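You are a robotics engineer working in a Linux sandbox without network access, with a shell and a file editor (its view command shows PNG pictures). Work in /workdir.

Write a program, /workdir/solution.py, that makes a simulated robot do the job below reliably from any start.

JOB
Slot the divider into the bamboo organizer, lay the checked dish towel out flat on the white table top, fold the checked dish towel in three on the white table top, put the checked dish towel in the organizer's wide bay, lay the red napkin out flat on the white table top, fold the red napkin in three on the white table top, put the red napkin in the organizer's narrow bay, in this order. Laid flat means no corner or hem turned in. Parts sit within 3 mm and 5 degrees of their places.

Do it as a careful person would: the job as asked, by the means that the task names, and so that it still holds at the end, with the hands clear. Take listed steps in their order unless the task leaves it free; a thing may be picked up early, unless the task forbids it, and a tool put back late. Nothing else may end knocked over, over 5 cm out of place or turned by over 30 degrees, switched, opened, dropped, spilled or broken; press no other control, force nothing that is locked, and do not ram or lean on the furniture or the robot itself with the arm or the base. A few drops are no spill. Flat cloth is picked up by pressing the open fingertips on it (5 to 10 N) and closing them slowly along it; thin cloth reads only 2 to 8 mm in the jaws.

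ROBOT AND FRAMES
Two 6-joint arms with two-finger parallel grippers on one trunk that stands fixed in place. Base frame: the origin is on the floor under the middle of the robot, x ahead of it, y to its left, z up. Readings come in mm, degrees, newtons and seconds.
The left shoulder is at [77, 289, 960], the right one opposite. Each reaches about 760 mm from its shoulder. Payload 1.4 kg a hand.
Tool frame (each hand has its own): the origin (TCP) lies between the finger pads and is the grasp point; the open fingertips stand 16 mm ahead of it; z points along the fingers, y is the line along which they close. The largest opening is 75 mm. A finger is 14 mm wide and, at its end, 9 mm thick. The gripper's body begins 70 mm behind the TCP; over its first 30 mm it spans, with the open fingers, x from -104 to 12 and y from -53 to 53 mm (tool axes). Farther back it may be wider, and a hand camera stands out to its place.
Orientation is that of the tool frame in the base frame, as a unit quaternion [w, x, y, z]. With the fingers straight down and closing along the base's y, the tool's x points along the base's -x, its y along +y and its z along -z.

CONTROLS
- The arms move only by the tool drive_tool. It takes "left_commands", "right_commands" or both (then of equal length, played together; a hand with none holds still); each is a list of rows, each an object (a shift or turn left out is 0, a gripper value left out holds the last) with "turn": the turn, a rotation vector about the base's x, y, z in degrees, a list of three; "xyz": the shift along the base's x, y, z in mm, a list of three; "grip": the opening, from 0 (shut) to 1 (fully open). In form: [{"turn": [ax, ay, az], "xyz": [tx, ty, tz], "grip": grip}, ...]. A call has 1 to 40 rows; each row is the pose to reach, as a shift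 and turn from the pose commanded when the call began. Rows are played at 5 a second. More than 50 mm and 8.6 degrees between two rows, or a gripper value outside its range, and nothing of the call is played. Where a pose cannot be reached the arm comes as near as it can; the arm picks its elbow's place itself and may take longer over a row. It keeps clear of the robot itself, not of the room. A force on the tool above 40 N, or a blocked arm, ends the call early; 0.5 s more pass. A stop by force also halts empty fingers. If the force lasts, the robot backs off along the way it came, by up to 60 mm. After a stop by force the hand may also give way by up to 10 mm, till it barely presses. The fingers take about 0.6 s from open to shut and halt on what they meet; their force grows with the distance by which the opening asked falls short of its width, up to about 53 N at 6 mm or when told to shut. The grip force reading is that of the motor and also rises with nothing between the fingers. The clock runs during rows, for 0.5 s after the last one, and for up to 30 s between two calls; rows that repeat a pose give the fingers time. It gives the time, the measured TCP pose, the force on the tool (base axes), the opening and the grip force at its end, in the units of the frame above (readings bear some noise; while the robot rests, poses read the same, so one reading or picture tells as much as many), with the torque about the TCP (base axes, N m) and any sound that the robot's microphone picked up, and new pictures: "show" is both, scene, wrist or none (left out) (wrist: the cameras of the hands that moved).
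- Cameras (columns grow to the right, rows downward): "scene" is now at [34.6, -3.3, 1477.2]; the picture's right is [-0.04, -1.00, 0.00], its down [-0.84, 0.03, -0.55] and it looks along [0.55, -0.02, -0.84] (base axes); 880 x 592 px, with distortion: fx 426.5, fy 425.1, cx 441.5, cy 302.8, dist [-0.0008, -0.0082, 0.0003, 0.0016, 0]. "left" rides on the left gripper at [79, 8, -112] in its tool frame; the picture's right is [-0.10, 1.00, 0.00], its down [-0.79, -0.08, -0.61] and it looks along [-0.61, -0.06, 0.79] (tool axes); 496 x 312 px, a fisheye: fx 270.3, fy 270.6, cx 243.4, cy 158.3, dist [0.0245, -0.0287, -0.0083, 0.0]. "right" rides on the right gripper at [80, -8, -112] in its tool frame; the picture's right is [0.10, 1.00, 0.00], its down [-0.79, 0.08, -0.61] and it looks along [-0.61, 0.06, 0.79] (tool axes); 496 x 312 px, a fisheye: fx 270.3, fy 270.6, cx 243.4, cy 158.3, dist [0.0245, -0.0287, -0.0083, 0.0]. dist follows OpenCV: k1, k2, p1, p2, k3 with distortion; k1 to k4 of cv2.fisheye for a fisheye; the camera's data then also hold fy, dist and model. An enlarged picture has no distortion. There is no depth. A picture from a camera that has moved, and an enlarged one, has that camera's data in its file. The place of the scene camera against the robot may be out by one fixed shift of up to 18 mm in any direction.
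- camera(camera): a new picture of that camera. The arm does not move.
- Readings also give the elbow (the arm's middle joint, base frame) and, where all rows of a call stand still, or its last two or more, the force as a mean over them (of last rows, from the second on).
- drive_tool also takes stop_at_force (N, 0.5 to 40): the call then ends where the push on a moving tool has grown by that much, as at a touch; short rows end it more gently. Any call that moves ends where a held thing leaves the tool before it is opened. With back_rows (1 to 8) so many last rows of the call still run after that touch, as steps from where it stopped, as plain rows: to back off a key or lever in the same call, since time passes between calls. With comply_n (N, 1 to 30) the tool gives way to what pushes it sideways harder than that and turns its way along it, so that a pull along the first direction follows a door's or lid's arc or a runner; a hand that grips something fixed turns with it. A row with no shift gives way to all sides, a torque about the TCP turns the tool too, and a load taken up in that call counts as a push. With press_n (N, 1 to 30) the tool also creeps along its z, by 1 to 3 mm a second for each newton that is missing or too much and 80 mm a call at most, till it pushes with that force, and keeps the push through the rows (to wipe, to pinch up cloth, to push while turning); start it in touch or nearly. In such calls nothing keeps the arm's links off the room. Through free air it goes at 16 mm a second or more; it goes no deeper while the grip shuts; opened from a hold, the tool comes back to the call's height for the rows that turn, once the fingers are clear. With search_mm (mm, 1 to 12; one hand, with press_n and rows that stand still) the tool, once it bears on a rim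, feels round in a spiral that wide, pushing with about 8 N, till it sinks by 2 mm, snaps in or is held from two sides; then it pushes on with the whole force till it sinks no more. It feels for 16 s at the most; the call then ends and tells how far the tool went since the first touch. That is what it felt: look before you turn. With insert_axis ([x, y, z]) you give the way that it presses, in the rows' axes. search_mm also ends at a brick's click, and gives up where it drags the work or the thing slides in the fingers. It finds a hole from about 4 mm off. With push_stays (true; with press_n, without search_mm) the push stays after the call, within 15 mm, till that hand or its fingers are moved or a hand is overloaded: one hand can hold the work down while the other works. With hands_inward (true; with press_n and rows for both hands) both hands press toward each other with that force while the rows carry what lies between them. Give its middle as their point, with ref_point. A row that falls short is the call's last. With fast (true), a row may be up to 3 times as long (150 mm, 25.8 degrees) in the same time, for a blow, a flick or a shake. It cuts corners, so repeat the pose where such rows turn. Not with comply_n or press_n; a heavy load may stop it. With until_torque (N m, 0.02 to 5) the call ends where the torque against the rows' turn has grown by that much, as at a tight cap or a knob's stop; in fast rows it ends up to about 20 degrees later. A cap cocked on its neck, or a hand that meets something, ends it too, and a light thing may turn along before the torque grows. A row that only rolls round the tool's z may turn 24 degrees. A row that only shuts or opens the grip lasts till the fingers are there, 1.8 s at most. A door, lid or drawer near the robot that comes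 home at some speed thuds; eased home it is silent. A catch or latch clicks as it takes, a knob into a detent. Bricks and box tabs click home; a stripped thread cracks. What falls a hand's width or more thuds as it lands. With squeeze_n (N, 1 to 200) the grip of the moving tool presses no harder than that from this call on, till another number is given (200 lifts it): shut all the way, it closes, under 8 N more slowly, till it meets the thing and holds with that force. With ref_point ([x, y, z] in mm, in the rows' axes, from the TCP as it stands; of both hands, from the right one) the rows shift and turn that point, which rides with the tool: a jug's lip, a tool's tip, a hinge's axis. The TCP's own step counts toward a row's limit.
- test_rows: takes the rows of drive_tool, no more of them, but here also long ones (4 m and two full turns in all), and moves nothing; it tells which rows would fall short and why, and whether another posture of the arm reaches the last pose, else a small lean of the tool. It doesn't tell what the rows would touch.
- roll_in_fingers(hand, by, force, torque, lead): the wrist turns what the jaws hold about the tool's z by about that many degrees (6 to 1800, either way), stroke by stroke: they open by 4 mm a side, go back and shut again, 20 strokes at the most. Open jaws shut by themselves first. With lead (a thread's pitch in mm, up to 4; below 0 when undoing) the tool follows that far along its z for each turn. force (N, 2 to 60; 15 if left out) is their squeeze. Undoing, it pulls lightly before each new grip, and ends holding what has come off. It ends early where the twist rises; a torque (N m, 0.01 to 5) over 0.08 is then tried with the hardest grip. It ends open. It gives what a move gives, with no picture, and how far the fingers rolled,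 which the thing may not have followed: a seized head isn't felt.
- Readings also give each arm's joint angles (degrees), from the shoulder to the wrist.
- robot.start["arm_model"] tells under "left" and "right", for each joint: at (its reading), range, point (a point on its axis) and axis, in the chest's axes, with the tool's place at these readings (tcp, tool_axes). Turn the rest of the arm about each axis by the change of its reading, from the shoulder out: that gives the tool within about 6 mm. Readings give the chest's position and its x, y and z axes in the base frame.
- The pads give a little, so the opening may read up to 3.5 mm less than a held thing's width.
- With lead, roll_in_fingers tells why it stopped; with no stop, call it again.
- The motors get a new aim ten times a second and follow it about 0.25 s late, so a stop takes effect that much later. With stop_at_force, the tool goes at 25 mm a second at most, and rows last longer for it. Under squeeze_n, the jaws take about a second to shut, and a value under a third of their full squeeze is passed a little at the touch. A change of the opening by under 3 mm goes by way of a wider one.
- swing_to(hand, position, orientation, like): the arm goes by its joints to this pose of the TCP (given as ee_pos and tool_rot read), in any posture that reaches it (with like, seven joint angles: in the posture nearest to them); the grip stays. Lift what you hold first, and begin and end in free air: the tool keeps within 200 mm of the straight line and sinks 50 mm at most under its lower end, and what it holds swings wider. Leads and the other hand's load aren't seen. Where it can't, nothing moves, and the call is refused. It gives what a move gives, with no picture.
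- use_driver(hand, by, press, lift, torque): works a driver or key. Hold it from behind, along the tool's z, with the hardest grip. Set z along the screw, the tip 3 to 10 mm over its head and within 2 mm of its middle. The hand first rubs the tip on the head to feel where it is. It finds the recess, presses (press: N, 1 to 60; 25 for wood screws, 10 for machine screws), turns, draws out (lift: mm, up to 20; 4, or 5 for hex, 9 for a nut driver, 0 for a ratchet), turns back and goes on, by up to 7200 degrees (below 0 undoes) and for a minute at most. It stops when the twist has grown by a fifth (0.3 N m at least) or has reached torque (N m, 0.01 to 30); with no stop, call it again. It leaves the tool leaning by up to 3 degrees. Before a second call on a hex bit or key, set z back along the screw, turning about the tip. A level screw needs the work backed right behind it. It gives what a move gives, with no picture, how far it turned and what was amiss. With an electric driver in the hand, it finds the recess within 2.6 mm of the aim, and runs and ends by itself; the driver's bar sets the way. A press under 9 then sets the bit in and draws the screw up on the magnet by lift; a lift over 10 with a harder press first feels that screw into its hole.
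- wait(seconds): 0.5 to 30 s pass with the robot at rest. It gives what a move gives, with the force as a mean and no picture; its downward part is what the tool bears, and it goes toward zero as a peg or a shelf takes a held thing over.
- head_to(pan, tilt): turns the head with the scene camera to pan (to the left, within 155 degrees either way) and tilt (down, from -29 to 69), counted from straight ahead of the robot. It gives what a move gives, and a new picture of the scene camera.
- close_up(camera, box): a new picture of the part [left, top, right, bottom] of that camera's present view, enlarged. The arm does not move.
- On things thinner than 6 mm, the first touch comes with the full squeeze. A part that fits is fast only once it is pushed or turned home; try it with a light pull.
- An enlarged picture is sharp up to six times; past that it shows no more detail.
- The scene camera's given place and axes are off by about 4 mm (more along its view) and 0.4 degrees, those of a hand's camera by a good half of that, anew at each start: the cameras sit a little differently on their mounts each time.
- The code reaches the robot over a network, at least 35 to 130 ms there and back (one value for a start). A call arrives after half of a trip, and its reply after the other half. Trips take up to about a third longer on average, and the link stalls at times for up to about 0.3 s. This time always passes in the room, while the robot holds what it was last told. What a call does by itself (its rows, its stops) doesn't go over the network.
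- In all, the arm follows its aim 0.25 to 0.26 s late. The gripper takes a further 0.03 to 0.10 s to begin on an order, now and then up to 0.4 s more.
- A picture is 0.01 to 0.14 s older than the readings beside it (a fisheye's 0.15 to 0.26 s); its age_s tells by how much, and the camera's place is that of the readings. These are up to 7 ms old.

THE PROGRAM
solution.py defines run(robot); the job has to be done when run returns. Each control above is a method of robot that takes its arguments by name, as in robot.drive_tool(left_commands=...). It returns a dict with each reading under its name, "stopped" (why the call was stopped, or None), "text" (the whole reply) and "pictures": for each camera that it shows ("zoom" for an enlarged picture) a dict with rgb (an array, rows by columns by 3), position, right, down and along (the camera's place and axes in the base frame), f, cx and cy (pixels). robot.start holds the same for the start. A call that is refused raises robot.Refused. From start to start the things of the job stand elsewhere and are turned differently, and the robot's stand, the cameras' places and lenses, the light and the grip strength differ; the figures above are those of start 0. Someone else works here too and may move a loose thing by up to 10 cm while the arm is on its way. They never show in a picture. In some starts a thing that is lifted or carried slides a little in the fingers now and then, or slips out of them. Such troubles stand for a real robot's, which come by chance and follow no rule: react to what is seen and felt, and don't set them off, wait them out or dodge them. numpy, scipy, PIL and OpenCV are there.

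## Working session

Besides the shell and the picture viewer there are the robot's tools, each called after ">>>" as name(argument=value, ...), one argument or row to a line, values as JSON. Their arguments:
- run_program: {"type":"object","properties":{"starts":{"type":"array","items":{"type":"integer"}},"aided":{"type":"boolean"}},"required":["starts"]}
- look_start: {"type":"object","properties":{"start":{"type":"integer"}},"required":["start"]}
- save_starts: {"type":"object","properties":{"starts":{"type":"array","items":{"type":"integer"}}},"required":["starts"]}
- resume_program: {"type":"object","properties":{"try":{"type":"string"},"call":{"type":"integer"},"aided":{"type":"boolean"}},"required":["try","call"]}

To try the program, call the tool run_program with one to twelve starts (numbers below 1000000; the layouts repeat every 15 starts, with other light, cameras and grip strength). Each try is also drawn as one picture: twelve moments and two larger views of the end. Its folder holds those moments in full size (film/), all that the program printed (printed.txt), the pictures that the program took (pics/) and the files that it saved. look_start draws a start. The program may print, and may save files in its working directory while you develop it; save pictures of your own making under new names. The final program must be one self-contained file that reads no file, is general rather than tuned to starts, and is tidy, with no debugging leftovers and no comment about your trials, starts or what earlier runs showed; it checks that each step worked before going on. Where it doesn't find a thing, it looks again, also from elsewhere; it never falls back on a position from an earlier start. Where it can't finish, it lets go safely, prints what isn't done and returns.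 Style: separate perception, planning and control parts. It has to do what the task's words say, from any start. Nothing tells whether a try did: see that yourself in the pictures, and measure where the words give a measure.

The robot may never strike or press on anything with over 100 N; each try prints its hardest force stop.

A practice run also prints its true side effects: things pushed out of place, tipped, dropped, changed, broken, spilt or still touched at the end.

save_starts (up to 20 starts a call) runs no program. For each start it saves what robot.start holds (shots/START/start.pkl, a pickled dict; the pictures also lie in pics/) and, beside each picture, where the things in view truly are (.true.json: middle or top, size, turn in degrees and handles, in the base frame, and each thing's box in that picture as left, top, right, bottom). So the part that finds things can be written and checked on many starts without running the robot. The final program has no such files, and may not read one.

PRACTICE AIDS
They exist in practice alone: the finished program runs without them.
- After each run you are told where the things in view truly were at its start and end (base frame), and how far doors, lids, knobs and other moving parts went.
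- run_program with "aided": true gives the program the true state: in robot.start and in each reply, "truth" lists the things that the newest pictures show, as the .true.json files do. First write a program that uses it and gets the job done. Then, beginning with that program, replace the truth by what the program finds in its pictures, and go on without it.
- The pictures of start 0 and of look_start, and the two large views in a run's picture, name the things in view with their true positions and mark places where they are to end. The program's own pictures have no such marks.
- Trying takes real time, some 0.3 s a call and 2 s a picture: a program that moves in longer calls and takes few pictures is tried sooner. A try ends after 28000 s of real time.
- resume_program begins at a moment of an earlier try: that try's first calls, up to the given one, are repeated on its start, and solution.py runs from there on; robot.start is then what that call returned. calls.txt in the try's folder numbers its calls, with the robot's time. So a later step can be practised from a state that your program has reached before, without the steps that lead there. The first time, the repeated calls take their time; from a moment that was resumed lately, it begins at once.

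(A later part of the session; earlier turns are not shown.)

```bash
cd /workdir && ls . src dev src_old1 && wc -l src/* && cat src/a_base.py
```

```text
.:
__pycache__
dev
pics
runs
shots
solution.py
src
src_old1
start0

dev:
an1.py
an2.py
an3.py
cal.pkl
cal.py
cal2.py
cal3.py
cal4.py
cal5.py
cal6.py
cal7.py
cl.py
ctl.py
dbg.py
divreach.py
e1.py
e2.py
e3.py
e4.py
e5.py
e6.py
e7.py
err_0_left.pkl
err_0_right.pkl
err_14_left.pkl
err_14_right.pkl
err_6_left.pkl
err_6_right.pkl
kin.py
lib.py
m0.png
m1.png
m2.png
mk.sh
pl.py
queue.txt
runs
s.png
s1.png
sh.py
sheet.py
show.sh
src
t1.py
t10.py
t11.py
t12.py
t13.py
t14.py
t2.py
t3.py
t4.py
t5.py
t6.py
t7.py
t8.py
t9.py
x1.py
x10.py
x11.py
x12.py
x2.py
x3.py
x4.py
x5.py
x6.py
x7.py
x8.py
x9.py

src:
a_base.py
b_see.py
c_plan.py
d_ctl.py
e_job.py

src_old1:
a_base.py
b_see.py
c_plan.py
d_ctl.py
e_job.py
  230 src/a_base.py
  459 src/b_see.py
  241 src/c_plan.py
  193 src/d_ctl.py
   84 src/e_job.py
 1207 total
"""Slot the divider into the organizer, then flatten, fold in three and stow the towel and the napkin.

Parts: geometry, the arm model, perception, planning, control, and the job that ties them together.
Lengths are in mm, angles in degrees, forces in newtons, all in the base frame.
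"""
import re
from dataclasses import dataclass, replace
from itertools import combinations, permutations, product, takewhile

import cv2
import numpy as np
from scipy import ndimage, optimize
from scipy.spatial.transform import Rotation

SIDE = {"left": 1.0, "right": -1.0}
OTHER = {"left": "right", "right": "left"}
UP = np.array([0.0, 0.0, 1.0])


class Setback(Exception):
    """A step did not work; the caller may look again and retry."""


# ---------------------------------------------------------------------------------------------
# Geometry
# ---------------------------------------------------------------------------------------------

def norm(v):
    return np.linalg.norm(v, axis=-1)


def unit(v):
    v = np.asarray(v, float)
    return v / np.maximum(norm(v), 1e-9)[..., None]


def heading(angle):
    """The level unit vector (x, y) with this bearing."""
    return np.array([np.cos(np.radians(angle)), np.sin(np.radians(angle))])


def bearing(v):
    return np.degrees(np.arctan2(v[1], v[0]))


def wrap(angle, period=360.0):
    return (angle + period / 2) % period - period / 2


def leftward(v):
    return np.array([-v[1], v[0]])


def at_height(xy, z):
    return np.array([xy[0], xy[1], z], float)


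def turn(axis, angle):
    return Rotation.from_rotvec(unit(axis) * angle, degrees=True).as_matrix()


def turn_between(start, end):
    """The rotation vector that takes one orientation to another."""
    return Rotation.from_matrix(end @ start.T).as_rotvec(degrees=True)


# ---------------------------------------------------------------------------------------------
# Arm model
# ---------------------------------------------------------------------------------------------

FINGER_REACH = 16.0
FULL_OPENING = 75.0
FOOT = {hand: np.array([60.0, 300.0 * side, 960.0]) for hand, side in SIDE.items()}
SHOULDER_OFFSET, UPPER_ARM, FOREARM, FOREARM_KINK, WRIST_LINK = 20.0, 264.0, 252.3, 13.8, 74.1
STAND_FRONT, STAND_TOP = 162.0, 850.0
WRIST_TO_TCP = np.array([44.0, 0.0, 166.3])
JOINT_LOW = np.array([-148.0, -88.0, 28.0, -88.0, 2.0, -118.0])
JOINT_HIGH = np.array([173.0, 118.0, 175.0, 84.0, 178.0, 118.0])
# Balls (x, y, z, radius in the tool frame) that cover the fingers, the gripper and its camera.
HAND_BALLS = np.array([
    [0, 0, 0, 18], [-8, 0, -32, 32], [-20, 25, -78, 36], [-20, -25, -78, 36], [-72, 22, -85, 36],
    [-72, -22, -85, 36], [-44, 0, -128, 38], [35, 0, -105, 18], [82, 0, -114, 22]], float)
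# A finger's outline: height over the tip, reach toward the tool's -x, thickness.
FINGER_OUTLINE = np.array([[0, 7, 4], [10, 15, 6], [20, 23, 8], [30, 32, 12], [40, 41, 16], [48, 49, 20],
                           [55, 60, 23], [62, 77, 26], [68, 100, 28]], float)


@dataclass
class Pose:
    """A hand's fingertip point and tool orientation."""
    tip: np.ndarray
    rot: np.ndarray

    @property
    def tcp(self):
        return self.tip - FINGER_REACH * self.rot[:, 2]

    def shifted(self, shift):
        return Pose(self.tip + shift, self.rot)

    def turned(self, axis, angle):
        return Pose(self.tip, turn(axis, angle) @ self.rot)

    def toward(self, other, share):
        part = Rotation.from_rotvec(turn_between(self.rot, other.rot) * share, degrees=True)
        return Pose(self.tip + (other.tip - self.tip) * share, part.as_matrix() @ self.rot)


def pointing(yaw=0.0, pitch=0.0, roll=0.0):
    """Fingers down, facing `yaw`; `pitch` swings them that way and `roll` to its left."""
    facing = Rotation.from_euler("ZXY", [yaw, roll, -pitch], degrees=True)
    return facing.as_matrix() @ np.diag([-1.0, 1.0, -1.0])


def azimuth(hand, point):
    return bearing(np.asarray(point)[:2] - FOOT[hand][:2])


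def posture(hand, pose):
    """Joint angles and link points for a pose, or None where the arm is too short."""
    wrist = pose.tcp - pose.rot @ WRIST_TO_TCP
    swing = azimuth(hand, wrist)
    out, across = at_height(heading(swing), 0), at_height(heading(swing + 90), 0)
    fingers = pose.rot[:, 2]
    dip = np.arctan2(fingers @ out, fingers[2]) % (2 * np.pi)
    along = np.sin(dip) * out + np.cos(dip) * UP
    front = np.sin(dip) * UP - np.cos(dip) * out
    shoulder, knuckle = FOOT[hand] + SHOULDER_OFFSET * out, wrist - WRIST_LINK * along
    span = knuckle - shoulder
    cosine = (span @ span - UPPER_ARM ** 2 - FOREARM ** 2) / (2 * UPPER_ARM * FOREARM)
    if abs(cosine) > 1:
        return None
    bend = np.arccos(cosine)
    lift = np.arctan2(span @ out, span[2]) - np.arctan2(FOREARM * np.sin(bend), UPPER_ARM + FOREARM * cosine)
    elbow = shoulder + UPPER_ARM * (np.sin(lift) * out + np.cos(lift) * UP)
    angles = np.degrees([0, lift, bend, dip - lift - bend, np.arccos(np.clip(fingers @ across, -1, 1)),
                         np.arctan2(pose.rot[:, 1] @ front, -pose.rot[:, 0] @ front)])
    angles += [-SIDE[hand] * swing, 0, FOREARM_KINK, -FOREARM_KINK, 0, 0]
    over = np.cos(lift + bend) * -out + np.sin(lift + bend) * UP
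    return angles, (shoulder, elbow, elbow + 55 * over, knuckle, wrist, front)


def joint_room(hand, pose):
    """Degrees left to the nearest joint limit; negative where the pose is out of reach."""
    found = posture(hand, pose)
    return -99.0 if found is None else min((found[0] - JOINT_LOW).min(), (JOINT_HIGH - found[0]).min())


def stand_room(pose):
    """How far the hand's camera keeps from the crossbar of the robot's stand."""
    x, _, z = pose.tcp + pose.rot @ HAND_BALLS[-1, :3]
    return max(x - STAND_FRONT, z - STAND_TOP) - HAND_BALLS[-1, 3]


def within_reach(hand, pose, room=3.0):
    """The pose with the fingers leant just as far as the stand and the arm's length need."""
    for _ in range(30):
        if stand_room(pose) > 3:
            break
        pose = pose.turned([0, 1, 0], 1.0)
    axis = at_height(heading(azimuth(hand, pose.tip) - 90), 0)
    for lean in np.arange(0.0, 80.0, 1.5):
        leant = pose.turned(axis, lean)
        if joint_room(hand, leant) >= room:
            return leant
    return pose


def hand_balls(pose):
    return np.c_[pose.tcp + HAND_BALLS[:, :3] @ pose.rot.T, HAND_BALLS[:, 3]]


def hand_points(pose, opening):
    """Points on the outline of the fingers and on the camera's underside."""
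    points = [[x, way * (opening / 2 + thickness), -height] for height, reach, thickness in FINGER_OUTLINE
              for x in (7, -reach / 2, -reach) for way in (-1, 1)]
    points += [[x, y, z] for x, z in ((82, -122), (99, -139)) for y in (-22, 22)]
    return pose.tip + np.array(points) @ pose.rot.T


def arm_balls(hand, pose):
    """Balls (x, y, z, radius) that cover the whole arm."""
    found = posture(hand, pose)
    if found is None:
        return hand_balls(pose)
    shoulder, elbow, crest, knuckle, wrist, front = found[1]
    links = [(shoulder, elbow, 46, 6), (crest, knuckle, 46, 6), (wrist, wrist + 72 * front, 36, 3)]
    balls = [np.c_[np.linspace(a, b, count), np.full(count, radius)] for a, b, radius, count in links]
    return np.vstack(balls + [hand_balls(pose)])


def gap_between(first, second):
    """The least distance between two sets of balls."""
    return (norm(first[:, None, :3] - second[None, :, :3]) - first[:, None, 3] - second[None, :, 3]).min()


def arm_gap(poses):
    return gap_between(*(arm_balls(hand, poses[hand]) for hand in SIDE))


class ArmErrors:
    """How a hand's true pose, in the frame that the scene camera measures in, differs from its reading.

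    The model is an offset for each joint, a shift of the whole arm and a shift of the hand.
    """
    SPREAD = np.array([1.0, 1.0, 1.0, 3.0, 2.5, 4.0, 10.0, 10.0, 10.0, 2.0, 2.0, 2.0])

    def __init__(self, hand):
        self.hand = hand
        self.values = np.zeros(len(self.SPREAD))
        self.trim = np.zeros(3)
        self.roll = 0.0

    def effects(self, pose):
        """The shift and turn of the fingertips for a unit of each model value."""
        shoulder, elbow, _, knuckle, wrist, front = posture(self.hand, within_reach(self.hand, pose, -20))[1]
        across = at_height(heading(azimuth(self.hand, wrist) + 90), 0)
        joints = [(FOOT[self.hand], UP), (shoulder, across), (elbow, across), (knuckle, across),
                  (wrist, front), (wrist, pose.rot[:, 2])]
        turning = [np.r_[np.radians(np.cross(axis, pose.tip - point)), axis] for point, axis in joints]
        return np.c_[np.transpose(turning), np.eye(6, 3), np.eye(6, 3) @ pose.rot]

    def correct(self, pose, sign=1.0):
        """The true pose for a reading; with sign -1, the reading for a true pose."""
        error = self.effects(pose) @ self.values + np.r_[self.trim, self.roll * pose.rot[:, 0]]
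        return displaced(pose, sign * error)


def displaced(pose, error):
    return Pose(pose.tip + error[:3], Rotation.from_rotvec(error[3:], degrees=True).as_matrix() @ pose.rot)
```

```bash
cd /workdir && cat src/b_see.py
```

```text
# ---------------------------------------------------------------------------------------------
# The things of the job
# ---------------------------------------------------------------------------------------------

ORGANIZER_SIZE = np.array([314.0, 298.0, 45.0])
ORGANIZER_WALL, ORGANIZER_FLOOR, SLOT_OFFSET = 7.0, 4.0, 23.0
DIVIDER_SIZE = np.array([298.0, 8.0, 52.0])
REST_SIZE = np.array([140.0, 44.0, 22.0])
REST_FLOOR = 6.0
TABLE_FACE = 10.0


@dataclass(frozen=True)
class Cloth:
    name: str
    length: float
    width: float
    checked: bool
    wide_bay: bool


TOWEL = Cloth("checked dish towel", 382.0, 262.0, True, True)
NAPKIN = Cloth("red napkin", 243.0, 243.0, False, False)


@dataclass
class Box:
    centre: np.ndarray
    rot: np.ndarray
    size: np.ndarray

    SIGNS = np.array([[i, j, k] for i in (-1, 1) for j in (-1, 1) for k in (-1, 1)])
    EDGES = np.array([(a, b) for a, b in combinations(range(8), 2) if a ^ b in (1, 2, 4)])

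    @classmethod
    def standing(cls, xy, foot, yaw, size):
        return cls(at_height(xy, foot + size[2] / 2), turn(UP, yaw), size)

    @property
    def yaw(self):
        return bearing(self.rot[:, 0])

    @property
    def foot(self):
        return self.centre[2] - self.size[2] / 2

    def point(self, local):
        return self.centre + np.asarray(local, float) @ self.rot.T

    def moved(self, shift, pitch=0.0, yaw=0.0):
        """The box shifted along its own axes and turned about them."""
        return Box(self.point(shift), self.rot @ turn([0, 1, 0], pitch) @ turn(UP, yaw), self.size)

    def corners(self):
        return self.point(self.SIGNS * self.size / 2)

    def distance(self, points):
        return norm(np.maximum(np.abs((points - self.centre) @ self.rot) - self.size / 2, 0))

    def outside(self, origin, rays):
        """The angle (radians) by which each ray from the origin passes outside the box's silhouette."""
        corners = unit(self.corners() - origin)
        planes = unit(np.cross(corners[self.EDGES[:, 0]], corners[self.EDGES[:, 1]]))
        sides = planes @ corners.T
        planes = np.vstack([planes[sides.max(1) < 1e-7], -planes[sides.min(1) > -1e-7]])
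        return (rays @ planes.T).max(1)


# ---------------------------------------------------------------------------------------------
# Perception
# ---------------------------------------------------------------------------------------------

class Picture:
    """A camera's picture with its optics, and its colours measured against the white table."""

    def __init__(self, data):
        self.origin = np.array(data["position"], float)
        self.axes = np.array([data["right"], data["down"], data["along"]], float)
        self.focal = data["f"]
        self.matrix = np.array([[data["f"], 0, data["cx"]], [0, data.get("fy", data["f"]), data["cy"]], [0, 0, 1.0]])
        self.distortion = np.array(data.get("dist", np.zeros(5)), float)
        self.lens = cv2.fisheye if data.get("model") == "fisheye" else cv2
        self.rgb = cv2.GaussianBlur(np.asarray(data["rgb"], np.float32), (0, 0), 0.8)
        logs = np.log(self.rgb + 4)
        blue = logs[..., 2][self.rgb.max(2) < 250]
        low, high = np.percentile(blue, [85, 97])
        logs -= np.median(logs[(logs[..., 2] >= low) & (logs[..., 2] <= high)], axis=0)
        self.warm, self.red, self.light = logs[..., 0] - logs[..., 2], logs[..., 0] - logs[..., 1], logs.mean(2)

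    def remount(self, read, true):
        """Put a hand's camera where it is with the hand at `true` rather than at `read`."""
        change = true.rot @ read.rot.T
        self.origin = true.tip + change @ (self.origin - read.tip)
        self.axes = self.axes @ change.T
        return self

    def project(self, points):
        local = ((np.reshape(points, (-1, 3)) - self.origin) @ self.axes.T)
        local[:, 2] = np.maximum(local[:, 2], 1e-3)
        pixels = self.lens.projectPoints(local[:, None], np.zeros(3), np.zeros(3), self.matrix, self.distortion)[0]
        return pixels.reshape(np.shape(points)[:-1] + (2,))

    def rays(self, pixels):
        flat = self.lens.undistortPoints(np.array(pixels, float).reshape(-1, 1, 2), self.matrix, self.distortion)[:, 0]
        return unit(np.c_[flat, np.ones(len(flat))] @ self.axes)

    @staticmethod
    def sample(layer, pixels):
        return ndimage.map_coordinates(layer, [pixels[..., 1], pixels[..., 0]], order=1, cval=np.nan)

    def wood(self):
        return (self.warm > 0.45) & (self.red < 0.62 * self.warm) & (self.light > -1.9)


class TopView:
    """A picture redrawn as seen from above on a level plane: rows run along x, columns along y."""

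    def __init__(self, picture, low, high, level, step=1.0):
        self.low, self.step = np.floor(np.asarray(low, float)[:2]), step
        xs, ys = (np.arange(self.low[i], high[i], step) for i in (0, 1))
        self.points = np.dstack(np.meshgrid(xs, ys, indexing="ij") + (np.full((len(xs), len(ys)), level),))
        pixels = picture.project(self.points)
        layers = [picture.sample(layer, pixels) for layer in (picture.warm, picture.red, picture.light)]
        self.seen = np.isfinite(layers[0])
        self.warm, self.red, self.light = (np.nan_to_num(layer).astype(np.float32) for layer in layers)
        self.wood = (self.warm > 0.45) & (self.red < 0.62 * self.warm) & (self.light > -1.9)

    def disc(self, radius):
        size = 2 * int(round(radius / self.step)) + 1
        return cv2.getStructuringElement(cv2.MORPH_ELLIPSE, (size, size))

    def morph(self, mask, operation, radius):
        pad = int(radius / self.step) + 2
        done = cv2.morphologyEx(np.pad(mask, pad).astype(np.uint8), operation, self.disc(radius))
        return done[pad:-pad, pad:-pad] > 0

    def outlines(self, mask, least_area):
        """Counter-clockwise outlines of the mask's patches, the largest first."""
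        found = cv2.findContours(mask.astype(np.uint8), cv2.RETR_EXTERNAL, cv2.CHAIN_APPROX_NONE)[0]
        lines = [self.low + self.step * contour[:, 0, ::-1] for contour in found]
        lines = [line if area(line) > 0 else line[::-1] for line in lines if abs(area(line)) >= least_area]
        return sorted(lines, key=area, reverse=True)

    def dye(self, cloth):
        """From 0 to 1, how strongly each cell shows the cloth's colour."""
        return np.clip(-self.warm / 0.6 if cloth.checked else (self.red - 0.55 * np.clip(self.warm, 0, 0.9)) / 0.5, 0, 1)

    def cloth_mask(self, cloth):
        dye = self.dye(cloth)
        if not cloth.checked:
            return self.morph(self.morph(dye > 0.5, cv2.MORPH_CLOSE, 4 + self.step), cv2.MORPH_OPEN, 1)
        blue = self.morph((dye > 0.75) & (self.light < -0.5), cv2.MORPH_OPEN, 1)
        tinged = (dye > 0.22) & (self.light < -0.2) & self.morph(blue, cv2.MORPH_DILATE, 20)
        return self.morph(self.morph(tinged, cv2.MORPH_CLOSE, 13), cv2.MORPH_OPEN, 1)


def area(line):
    return 0.5 * np.sum(line[:, 0] * np.roll(line[:, 1], -1) - line[:, 1] * np.roll(line[:, 0], -1))


def least_rectangle(points):
    """Centre, side lengths (the longer first) and bearing of the longer side."""
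    centre, sides, angle = cv2.minAreaRect(np.asarray(points, np.float32))
    return np.array(centre), np.sort(sides)[::-1], wrap(angle + (0 if sides[0] >= sides[1] else 90), 180)


def robust_fit(misses, guess, spread, scales, firm=lambda values: [], start=None):
    """The values near `guess` that make most of `misses(values)` and all of `firm(values)` small."""
    guess = np.asarray(guess, float)
    values = guess if start is None else start
    for scale in scales:
        def cost(trial):
            miss = misses(trial) / scale
            return np.r_[0.5 * np.sign(miss) * np.sqrt(np.log1p(miss ** 2)), (trial - guess) / spread, firm(trial)]
        values = optimize.least_squares(cost, values, x_scale=spread, xtol=1e-4, ftol=1e-4, max_nfev=30).x
    return values


def wood_edge_rays(picture):
    """Rays through the edges where wood stands against the white table."""
    wood = picture.wood()
    found = cv2.findContours(wood.astype(np.uint8), cv2.RETR_LIST, cv2.CHAIN_APPROX_NONE)[0]
    cells = np.vstack([np.zeros((1, 2), int)] + [contour[::3, 0] for contour in found if len(contour) > 30])
    slope = np.gradient(cv2.GaussianBlur(wood.astype(np.float32), (0, 0), 2.5))
    outward = -unit(np.c_[slope[1][cells[:, 1], cells[:, 0]], slope[0][cells[:, 1], cells[:, 0]]])
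    steps = np.linspace(-4, 4, 17)
    across = cells[:, None] + outward[:, None] * steps[:, None]
    blue, warm, light = (picture.sample(layer, across) for layer in (picture.rgb[..., 2], picture.warm, picture.light))
    clear = np.isfinite(blue).all(1) & (np.abs(warm[:, -1]) < 0.3) & (light[:, -1] > -1.0) & (blue[:, -1] > 1.5 * blue[:, 0])
    clear[0] = False
    rise = np.clip(np.diff(blue[clear]), 0, None) ** 3
    offset = rise @ (steps[1:] + steps[:-1]) / 2 / rise.sum(1)
    return picture.rays(cells[clear] + outward[clear] * offset[:, None]) if clear.any() else np.zeros((0, 3))


def shade_edge_rays(picture, box):
    """Rays through the edges within wood that run like the box's silhouette, with the lighter side inward."""
    down, right = (ndimage.gaussian_filter(picture.light, 1.2, order=order) for order in ((1, 0), (0, 1)))
    edges = cv2.Canny(*((1000 * slope).astype(np.int16) for slope in (right, down)), 7, 12, L2gradient=True)
    rows, columns = np.nonzero((edges > 0) & ndimage.binary_erosion(picture.wood(), iterations=3))
    cells, lighter = np.c_[columns, rows][::3], unit(np.c_[right[rows, columns], down[rows, columns]])[::3]
    if not len(cells):
        return np.zeros((0, 3))
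    rays = picture.rays(cells)
    inward = box.outside(picture.origin, rays) - box.outside(picture.origin, picture.rays(cells + lighter))
    return rays[inward * picture.focal > 0.75]


def fit_boxes(picture, boxes_for, guess, spread, gate, against_wood=False):
    """Fit boxes to the wood's outline; gives the values and the length of outline (mm) that agrees.

    Only edges within `gate` mm of the first guess's silhouette count.
    """
    rays = wood_edge_rays(picture)
    if against_wood:
        rays = np.vstack([rays, shade_edge_rays(picture, boxes_for(guess)[0])])
    distance = norm(boxes_for(guess)[0].centre - picture.origin)

    def misses(values):
        return distance * np.min([box.outside(picture.origin, rays) for box in boxes_for(values)], axis=0)

    rays = rays[np.abs(misses(guess)) < gate]
    if len(rays) < 20:
        return np.asarray(guess, float), 0.0
    values = robust_fit(misses, guess, np.asarray(spread, float), (gate / 3, 2.0, 0.7))
    return values, np.sum(np.abs(misses(values)) < 1.5) * 3 * distance / picture.focal


def front_edge(view):
    """The x of the table's front edge, which the camera sees with the board's face below it."""
    profile = np.median(view.light[:, np.abs(view.points[0, :, 1]) < 300], axis=1)
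    last_dark = np.nonzero(profile[:int(200 / view.step)] < -0.45)[0]
    if not len(last_dark):
        raise Setback("the table's front edge is not in view")
    return view.points[last_dark[-1], 0, 0] + TABLE_FACE


def slot_side(picture, organizer):
    """1 or -1: to which side of the organizer's middle the slot's ribs stand on its far wall."""
    def ribbing(side):
        across, height = np.meshgrid(side * SLOT_OFFSET + np.arange(-16.0, 16.0), np.arange(-8.0, 16.0, 2))
        wall = np.full(across.shape, ORGANIZER_SIZE[0] / 2 - ORGANIZER_WALL - 5)
        light = picture.sample(picture.light, picture.project(organizer.point(np.dstack([wall, across, height]))))
        return np.nanmean(np.abs(np.diff(np.nanmean(light, axis=0))))
    return max((1, -1), key=ribbing)


def divider_in_rest(values, level):
    """The divider and its rest for their place, their yaw and how far the rest is off the divider's middle."""
    x, y, yaw, slid = values
    return [Box.standing([x, y], level + REST_FLOOR, yaw, DIVIDER_SIZE),
            Box.standing([x, y] + heading(yaw) * slid, level, yaw, REST_SIZE)]


def fit_divider(picture, guess, gate):
    """The upright divider near a guess, also against wood; gives its box and the length of outline that agrees."""
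    def boxes_for(values):
        return [guess.moved(values[:3], *values[3:])]

    values, agreeing = fit_boxes(picture, boxes_for, np.zeros(5), [8, 4, 4, 3, 1.5], gate, against_wood=True)
    return boxes_for(values)[0], agreeing


def fit_arm_errors(errors, views, touches, organizer):
    """Set an arm's error model from (read pose, picture) views of the organizer and read poses on the table."""
    sights = []
    for pose, picture in views:
        rays = wood_edge_rays(picture)
        near = np.abs(organizer.outside(picture.origin, rays)) < 0.2
        sights.append((pose, errors.effects(pose), (picture.origin - pose.tip) @ pose.rot, rays[near] @ pose.rot))

    def misses(values):
        angles = []
        for pose, effects, origin, rays in sights:
            true = displaced(pose, effects @ values)
            angles.append(organizer.outside(true.tip + true.rot @ origin, rays @ true.rot.T))
        return np.degrees(np.concatenate(angles))

    def agreement(values, scale):
        return np.sum(np.exp(-(misses(values) / scale) ** 2))

    heights = [(pose.tip[2] - organizer.foot, errors.effects(pose)[2]) for pose in touches]
    twists = [np.r_[0, 0, 0, wrist, np.zeros(6)] for wrist in product(np.arange(-7.5, 8.0, 2.5), repeat=3)]
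    starts = [errors.values] + ([] if touches else sorted(twists, key=lambda values: -agreement(values, 1.5))[:4])
    fits = [robust_fit(misses, np.zeros(len(errors.SPREAD)), errors.SPREAD, (1.5, 0.6, 0.3),
                       lambda trial: [3 * (height + effect @ trial) for height, effect in heights], start)
            for start in starts]
    values = max(fits, key=lambda fit: agreement(fit, 0.4))
    if agreement(values, 0.4) < 250:
        raise Setback(f"the {errors.hand} hand's camera does not see enough of the organizer")
    errors.values = values


@dataclass
class Corner:
    point: np.ndarray
    outward: np.ndarray
    edges: tuple
    flaw: float
    place: float


def resampled(line):
    """A closed outline, lightly smoothed, with a point every mm."""
    line = ndimage.gaussian_filter1d(line.astype(float), 1.0, axis=0, mode="wrap")
    run = np.r_[0, np.cumsum(norm(np.roll(line, -1, 0) - line))]
    marks = np.arange(0, run[-1], 1.0)
    return np.c_[tuple(np.interp(marks, run, np.r_[line[:, i], line[0, i]]) for i in (0, 1))]


def find_corners(line, reach=30):
    """Places where two straight stretches of the outline meet at about a right angle."""
    before, after = unit(np.roll(line, 20, 0) - line), unit(np.roll(line, -20, 0) - line)
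    convex = after[:, 0] * before[:, 1] - after[:, 1] * before[:, 0] > 0
    bend = np.where(convex, 180 - np.degrees(np.arccos(np.clip(np.sum(before * after, 1), -1, 1))), 0)
    corners = []
    for i in np.nonzero((bend > 45) & (bend == ndimage.maximum_filter1d(bend, 31, mode="wrap")))[0]:
        middles, edges, wobble = [], [], 0.0
        for way in (-1, 1):
            stretch = line[(i + way * np.arange(5, reach)) % len(line)]
            middles.append(stretch.mean(0))
            along = np.linalg.svd(stretch - middles[-1], full_matrices=False)[2][0]
            edges.append(along * np.sign(along @ (stretch[-1] - stretch[0])))
            wobble += np.std((stretch - middles[-1]) @ leftward(along))
        angle = np.degrees(np.arccos(np.clip(edges[0] @ edges[1], -1, 1)))
        if not 40 < angle < 135:
            continue
        point = middles[0] + edges[0] * np.linalg.solve(np.c_[edges[0], -edges[1]], middles[1] - middles[0])[0]
        blunt = norm(line - point).min()
        flaw = abs(angle - 90) / 12 + wobble / 1.2 + max(blunt - 2, 0) / 2.5
        corners.append(Corner(point if blunt < 5 else line[i], -unit(edges[0] + edges[1]), tuple(edges), flaw, i / len(line)))
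    return corners


@dataclass
class Sheet:
    """A rectangle on the table: `depth` long away from the robot (`ahead`), `span` long to the left (`across`)."""
    centre: np.ndarray
    yaw: float
    depth: float
    span: float

    SIGNS = ((-1, -1), (1, -1), (1, 1), (-1, 1))

    @classmethod
    def along(cls, line):
        """The rectangle that an outline follows for the most part."""
        centre, _, yaw = least_rectangle(line)
        yaw = wrap(yaw, 90)
        for _ in range(3):
            axes = np.array([heading(yaw), heading(yaw + 90)])
            local = (line - centre) @ axes.T
            half = np.percentile(np.abs(local), 90, axis=0)
            offsets, slopes, weights = np.zeros((2, 2)), [], []
            for axis, (end, sign) in product((0, 1), enumerate((-1, 1))):
                side = local[(sign * local[:, axis] > 0) & (np.abs(local[:, 1 - axis]) < 0.75 * half[1 - axis])]
                slope, offsets[axis, end] = np.polyfit(side[:, 1 - axis], side[:, axis], 1) if len(side) > 9 else (0, 0)
                slopes.append(slope if axis else -slope)
                weights.append(half[1 - axis] ** 2)
            centre = centre + offsets.mean(1) @ axes
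            yaw += np.degrees(np.average(slopes, weights=weights))
        return cls(centre, yaw, *(offsets[:, 1] - offsets[:, 0]))

    @property
    def ahead(self):
        return heading(self.yaw)

    @property
    def across(self):
        return heading(self.yaw + 90)

    def point(self, ahead, across):
        return self.centre + ahead * self.ahead + across * self.across

    def corners(self):
        return np.array([self.point(ahead * self.depth / 2, across * self.span / 2) for ahead, across in self.SIGNS])

    def beyond(self, points):
        """How far each point lies outside the rectangle; negative inside."""
        local = (points - self.centre) @ np.c_[self.ahead, self.across]
        return (np.abs(local) - [self.depth / 2, self.span / 2]).max(-1)


def signed_depth(line, point):
    """How far inside a closed line a point lies; negative outside."""
    return cv2.pointPolygonTest(np.asarray(line, np.float32), tuple(map(float, point[:2])), True)


class Sighting:
    """A cloth as the scene camera sees it."""

    def __init__(self, cloth, view, line):
        self.cloth, self.view = cloth, view
        self.line = resampled(line)
        self.cover = area(self.line) / (cloth.length * cloth.width)
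        self.middle = self.line.mean(0)
        self.sheet = Sheet.along(self.line)
        self.corners = find_corners(self.line)

    def depth(self, point):
        return signed_depth(self.line, point)

    def inset(self, point, inward, depth):
        """The place on the line through `point` that lies this deep inside the outline."""
        places = point + np.arange(-25.0, 45.0)[:, None] * inward
        return next((place for place in places if self.depth(place) >= depth), point + depth * inward)

    def own_corners(self):
        """The cloth's four corners, in the sheet's order; None where one is missing or blunt."""
        sharp = [corner.point for corner in self.corners if corner.flaw < 3.5]
        found = [min(sharp, key=lambda point: norm(point - place), default=np.zeros(2)) for place in self.sheet.corners()]
        return np.array(found) if norm(found - self.sheet.corners()).max() < 25 else None

    def slack(self):
        """By how many mm the cloth falls short of lying flat: a hump, a pleat or a turned hem shortens it."""
        corners = self.own_corners()
        if corners is None:
            return np.inf
        sizes = np.array([self.cloth.width, self.cloth.length])
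        short = np.r_[np.tile(sizes, 2) - norm(np.roll(corners, -1, 0) - corners), sizes - [self.sheet.depth, self.sheet.span]]
        return max(short.max(), max(abs(signed_depth(corners, point)) for point in self.line[::3]) - 2)

    def fold_error(self):
        """By how many mm the outline differs from that of the cloth folded in three."""
        strip = Sheet(self.sheet.centre, self.sheet.yaw, self.cloth.width + 4, self.cloth.length / 3 + 2)
        return max(abs(self.sheet.span - strip.span), abs(self.sheet.depth - strip.depth), strip.beyond(self.line).max())


def hidden_by_fingers(points, origin, pose, opening):
    """Which points the hand's own fingers hide from its camera."""
    eye, local = (origin - pose.tip) @ pose.rot, (points - pose.tip) @ pose.rot
    share = (eye[0] - 4) / np.maximum(eye[0] - local[..., 0], 1e-3)
    crossing = eye + (local - eye) * share[..., None]
    height, aside = -crossing[..., 2], np.abs(crossing[..., 1])
    return (height > 55) | ((height > -4) & (aside < opening / 2 + 9 + 0.6 * height))


def match_views(sighting, picture, pose, opening, spot, level, reach=24):
    """By how much the hand's camera sees the cloth round `spot` shifted, and how well it matches."""
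    half = 60
    close = TopView(picture, np.floor(spot) - half, np.floor(spot) + half + 0.5, level)
    foreign = close.morph(close.wood | ((close.light < -1.1) & (close.dye(sighting.cloth) < 0.3)), cv2.MORPH_DILATE, 3)
    usable = close.seen & ~foreign & ~hidden_by_fingers(close.points, picture.origin, pose, opening)
    weight = (usable * np.exp(-norm(close.points[..., :2] - spot) ** 2 / (2 * 30.0 ** 2))).astype(np.float32)
    weight /= max(weight.sum(), 1e-6)
    patch = cv2.GaussianBlur(close.dye(sighting.cloth), (0, 0), 1.5)
    patch -= np.sum(weight * patch)
    first = np.round(close.low - sighting.view.low).astype(int) - reach
    size = 2 * (half + reach) + 1
    known = cv2.warpAffine(cv2.GaussianBlur(sighting.view.dye(sighting.cloth), (0, 0), 1.5),
                           np.array([[1.0, 0, -first[1]], [0, 1.0, -first[0]]]), (size, size))
    mean, square, joint = (cv2.matchTemplate(a, b, cv2.TM_CCORR)
                             for a, b in ((known, weight), (known ** 2, weight), (known, weight * patch)))
    likeness = joint / np.sqrt((square - mean ** 2 + 1e-3) * (np.sum(weight * patch ** 2) + 1e-3))
    shifts = reach - np.dstack(np.mgrid[:2 * reach + 1, :2 * reach + 1])
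    best = np.unravel_index(np.argmax(likeness - 0.06 * (norm(shifts) / reach) ** 2), likeness.shape)
    return shifts[best].astype(float), float(likeness[best])
```

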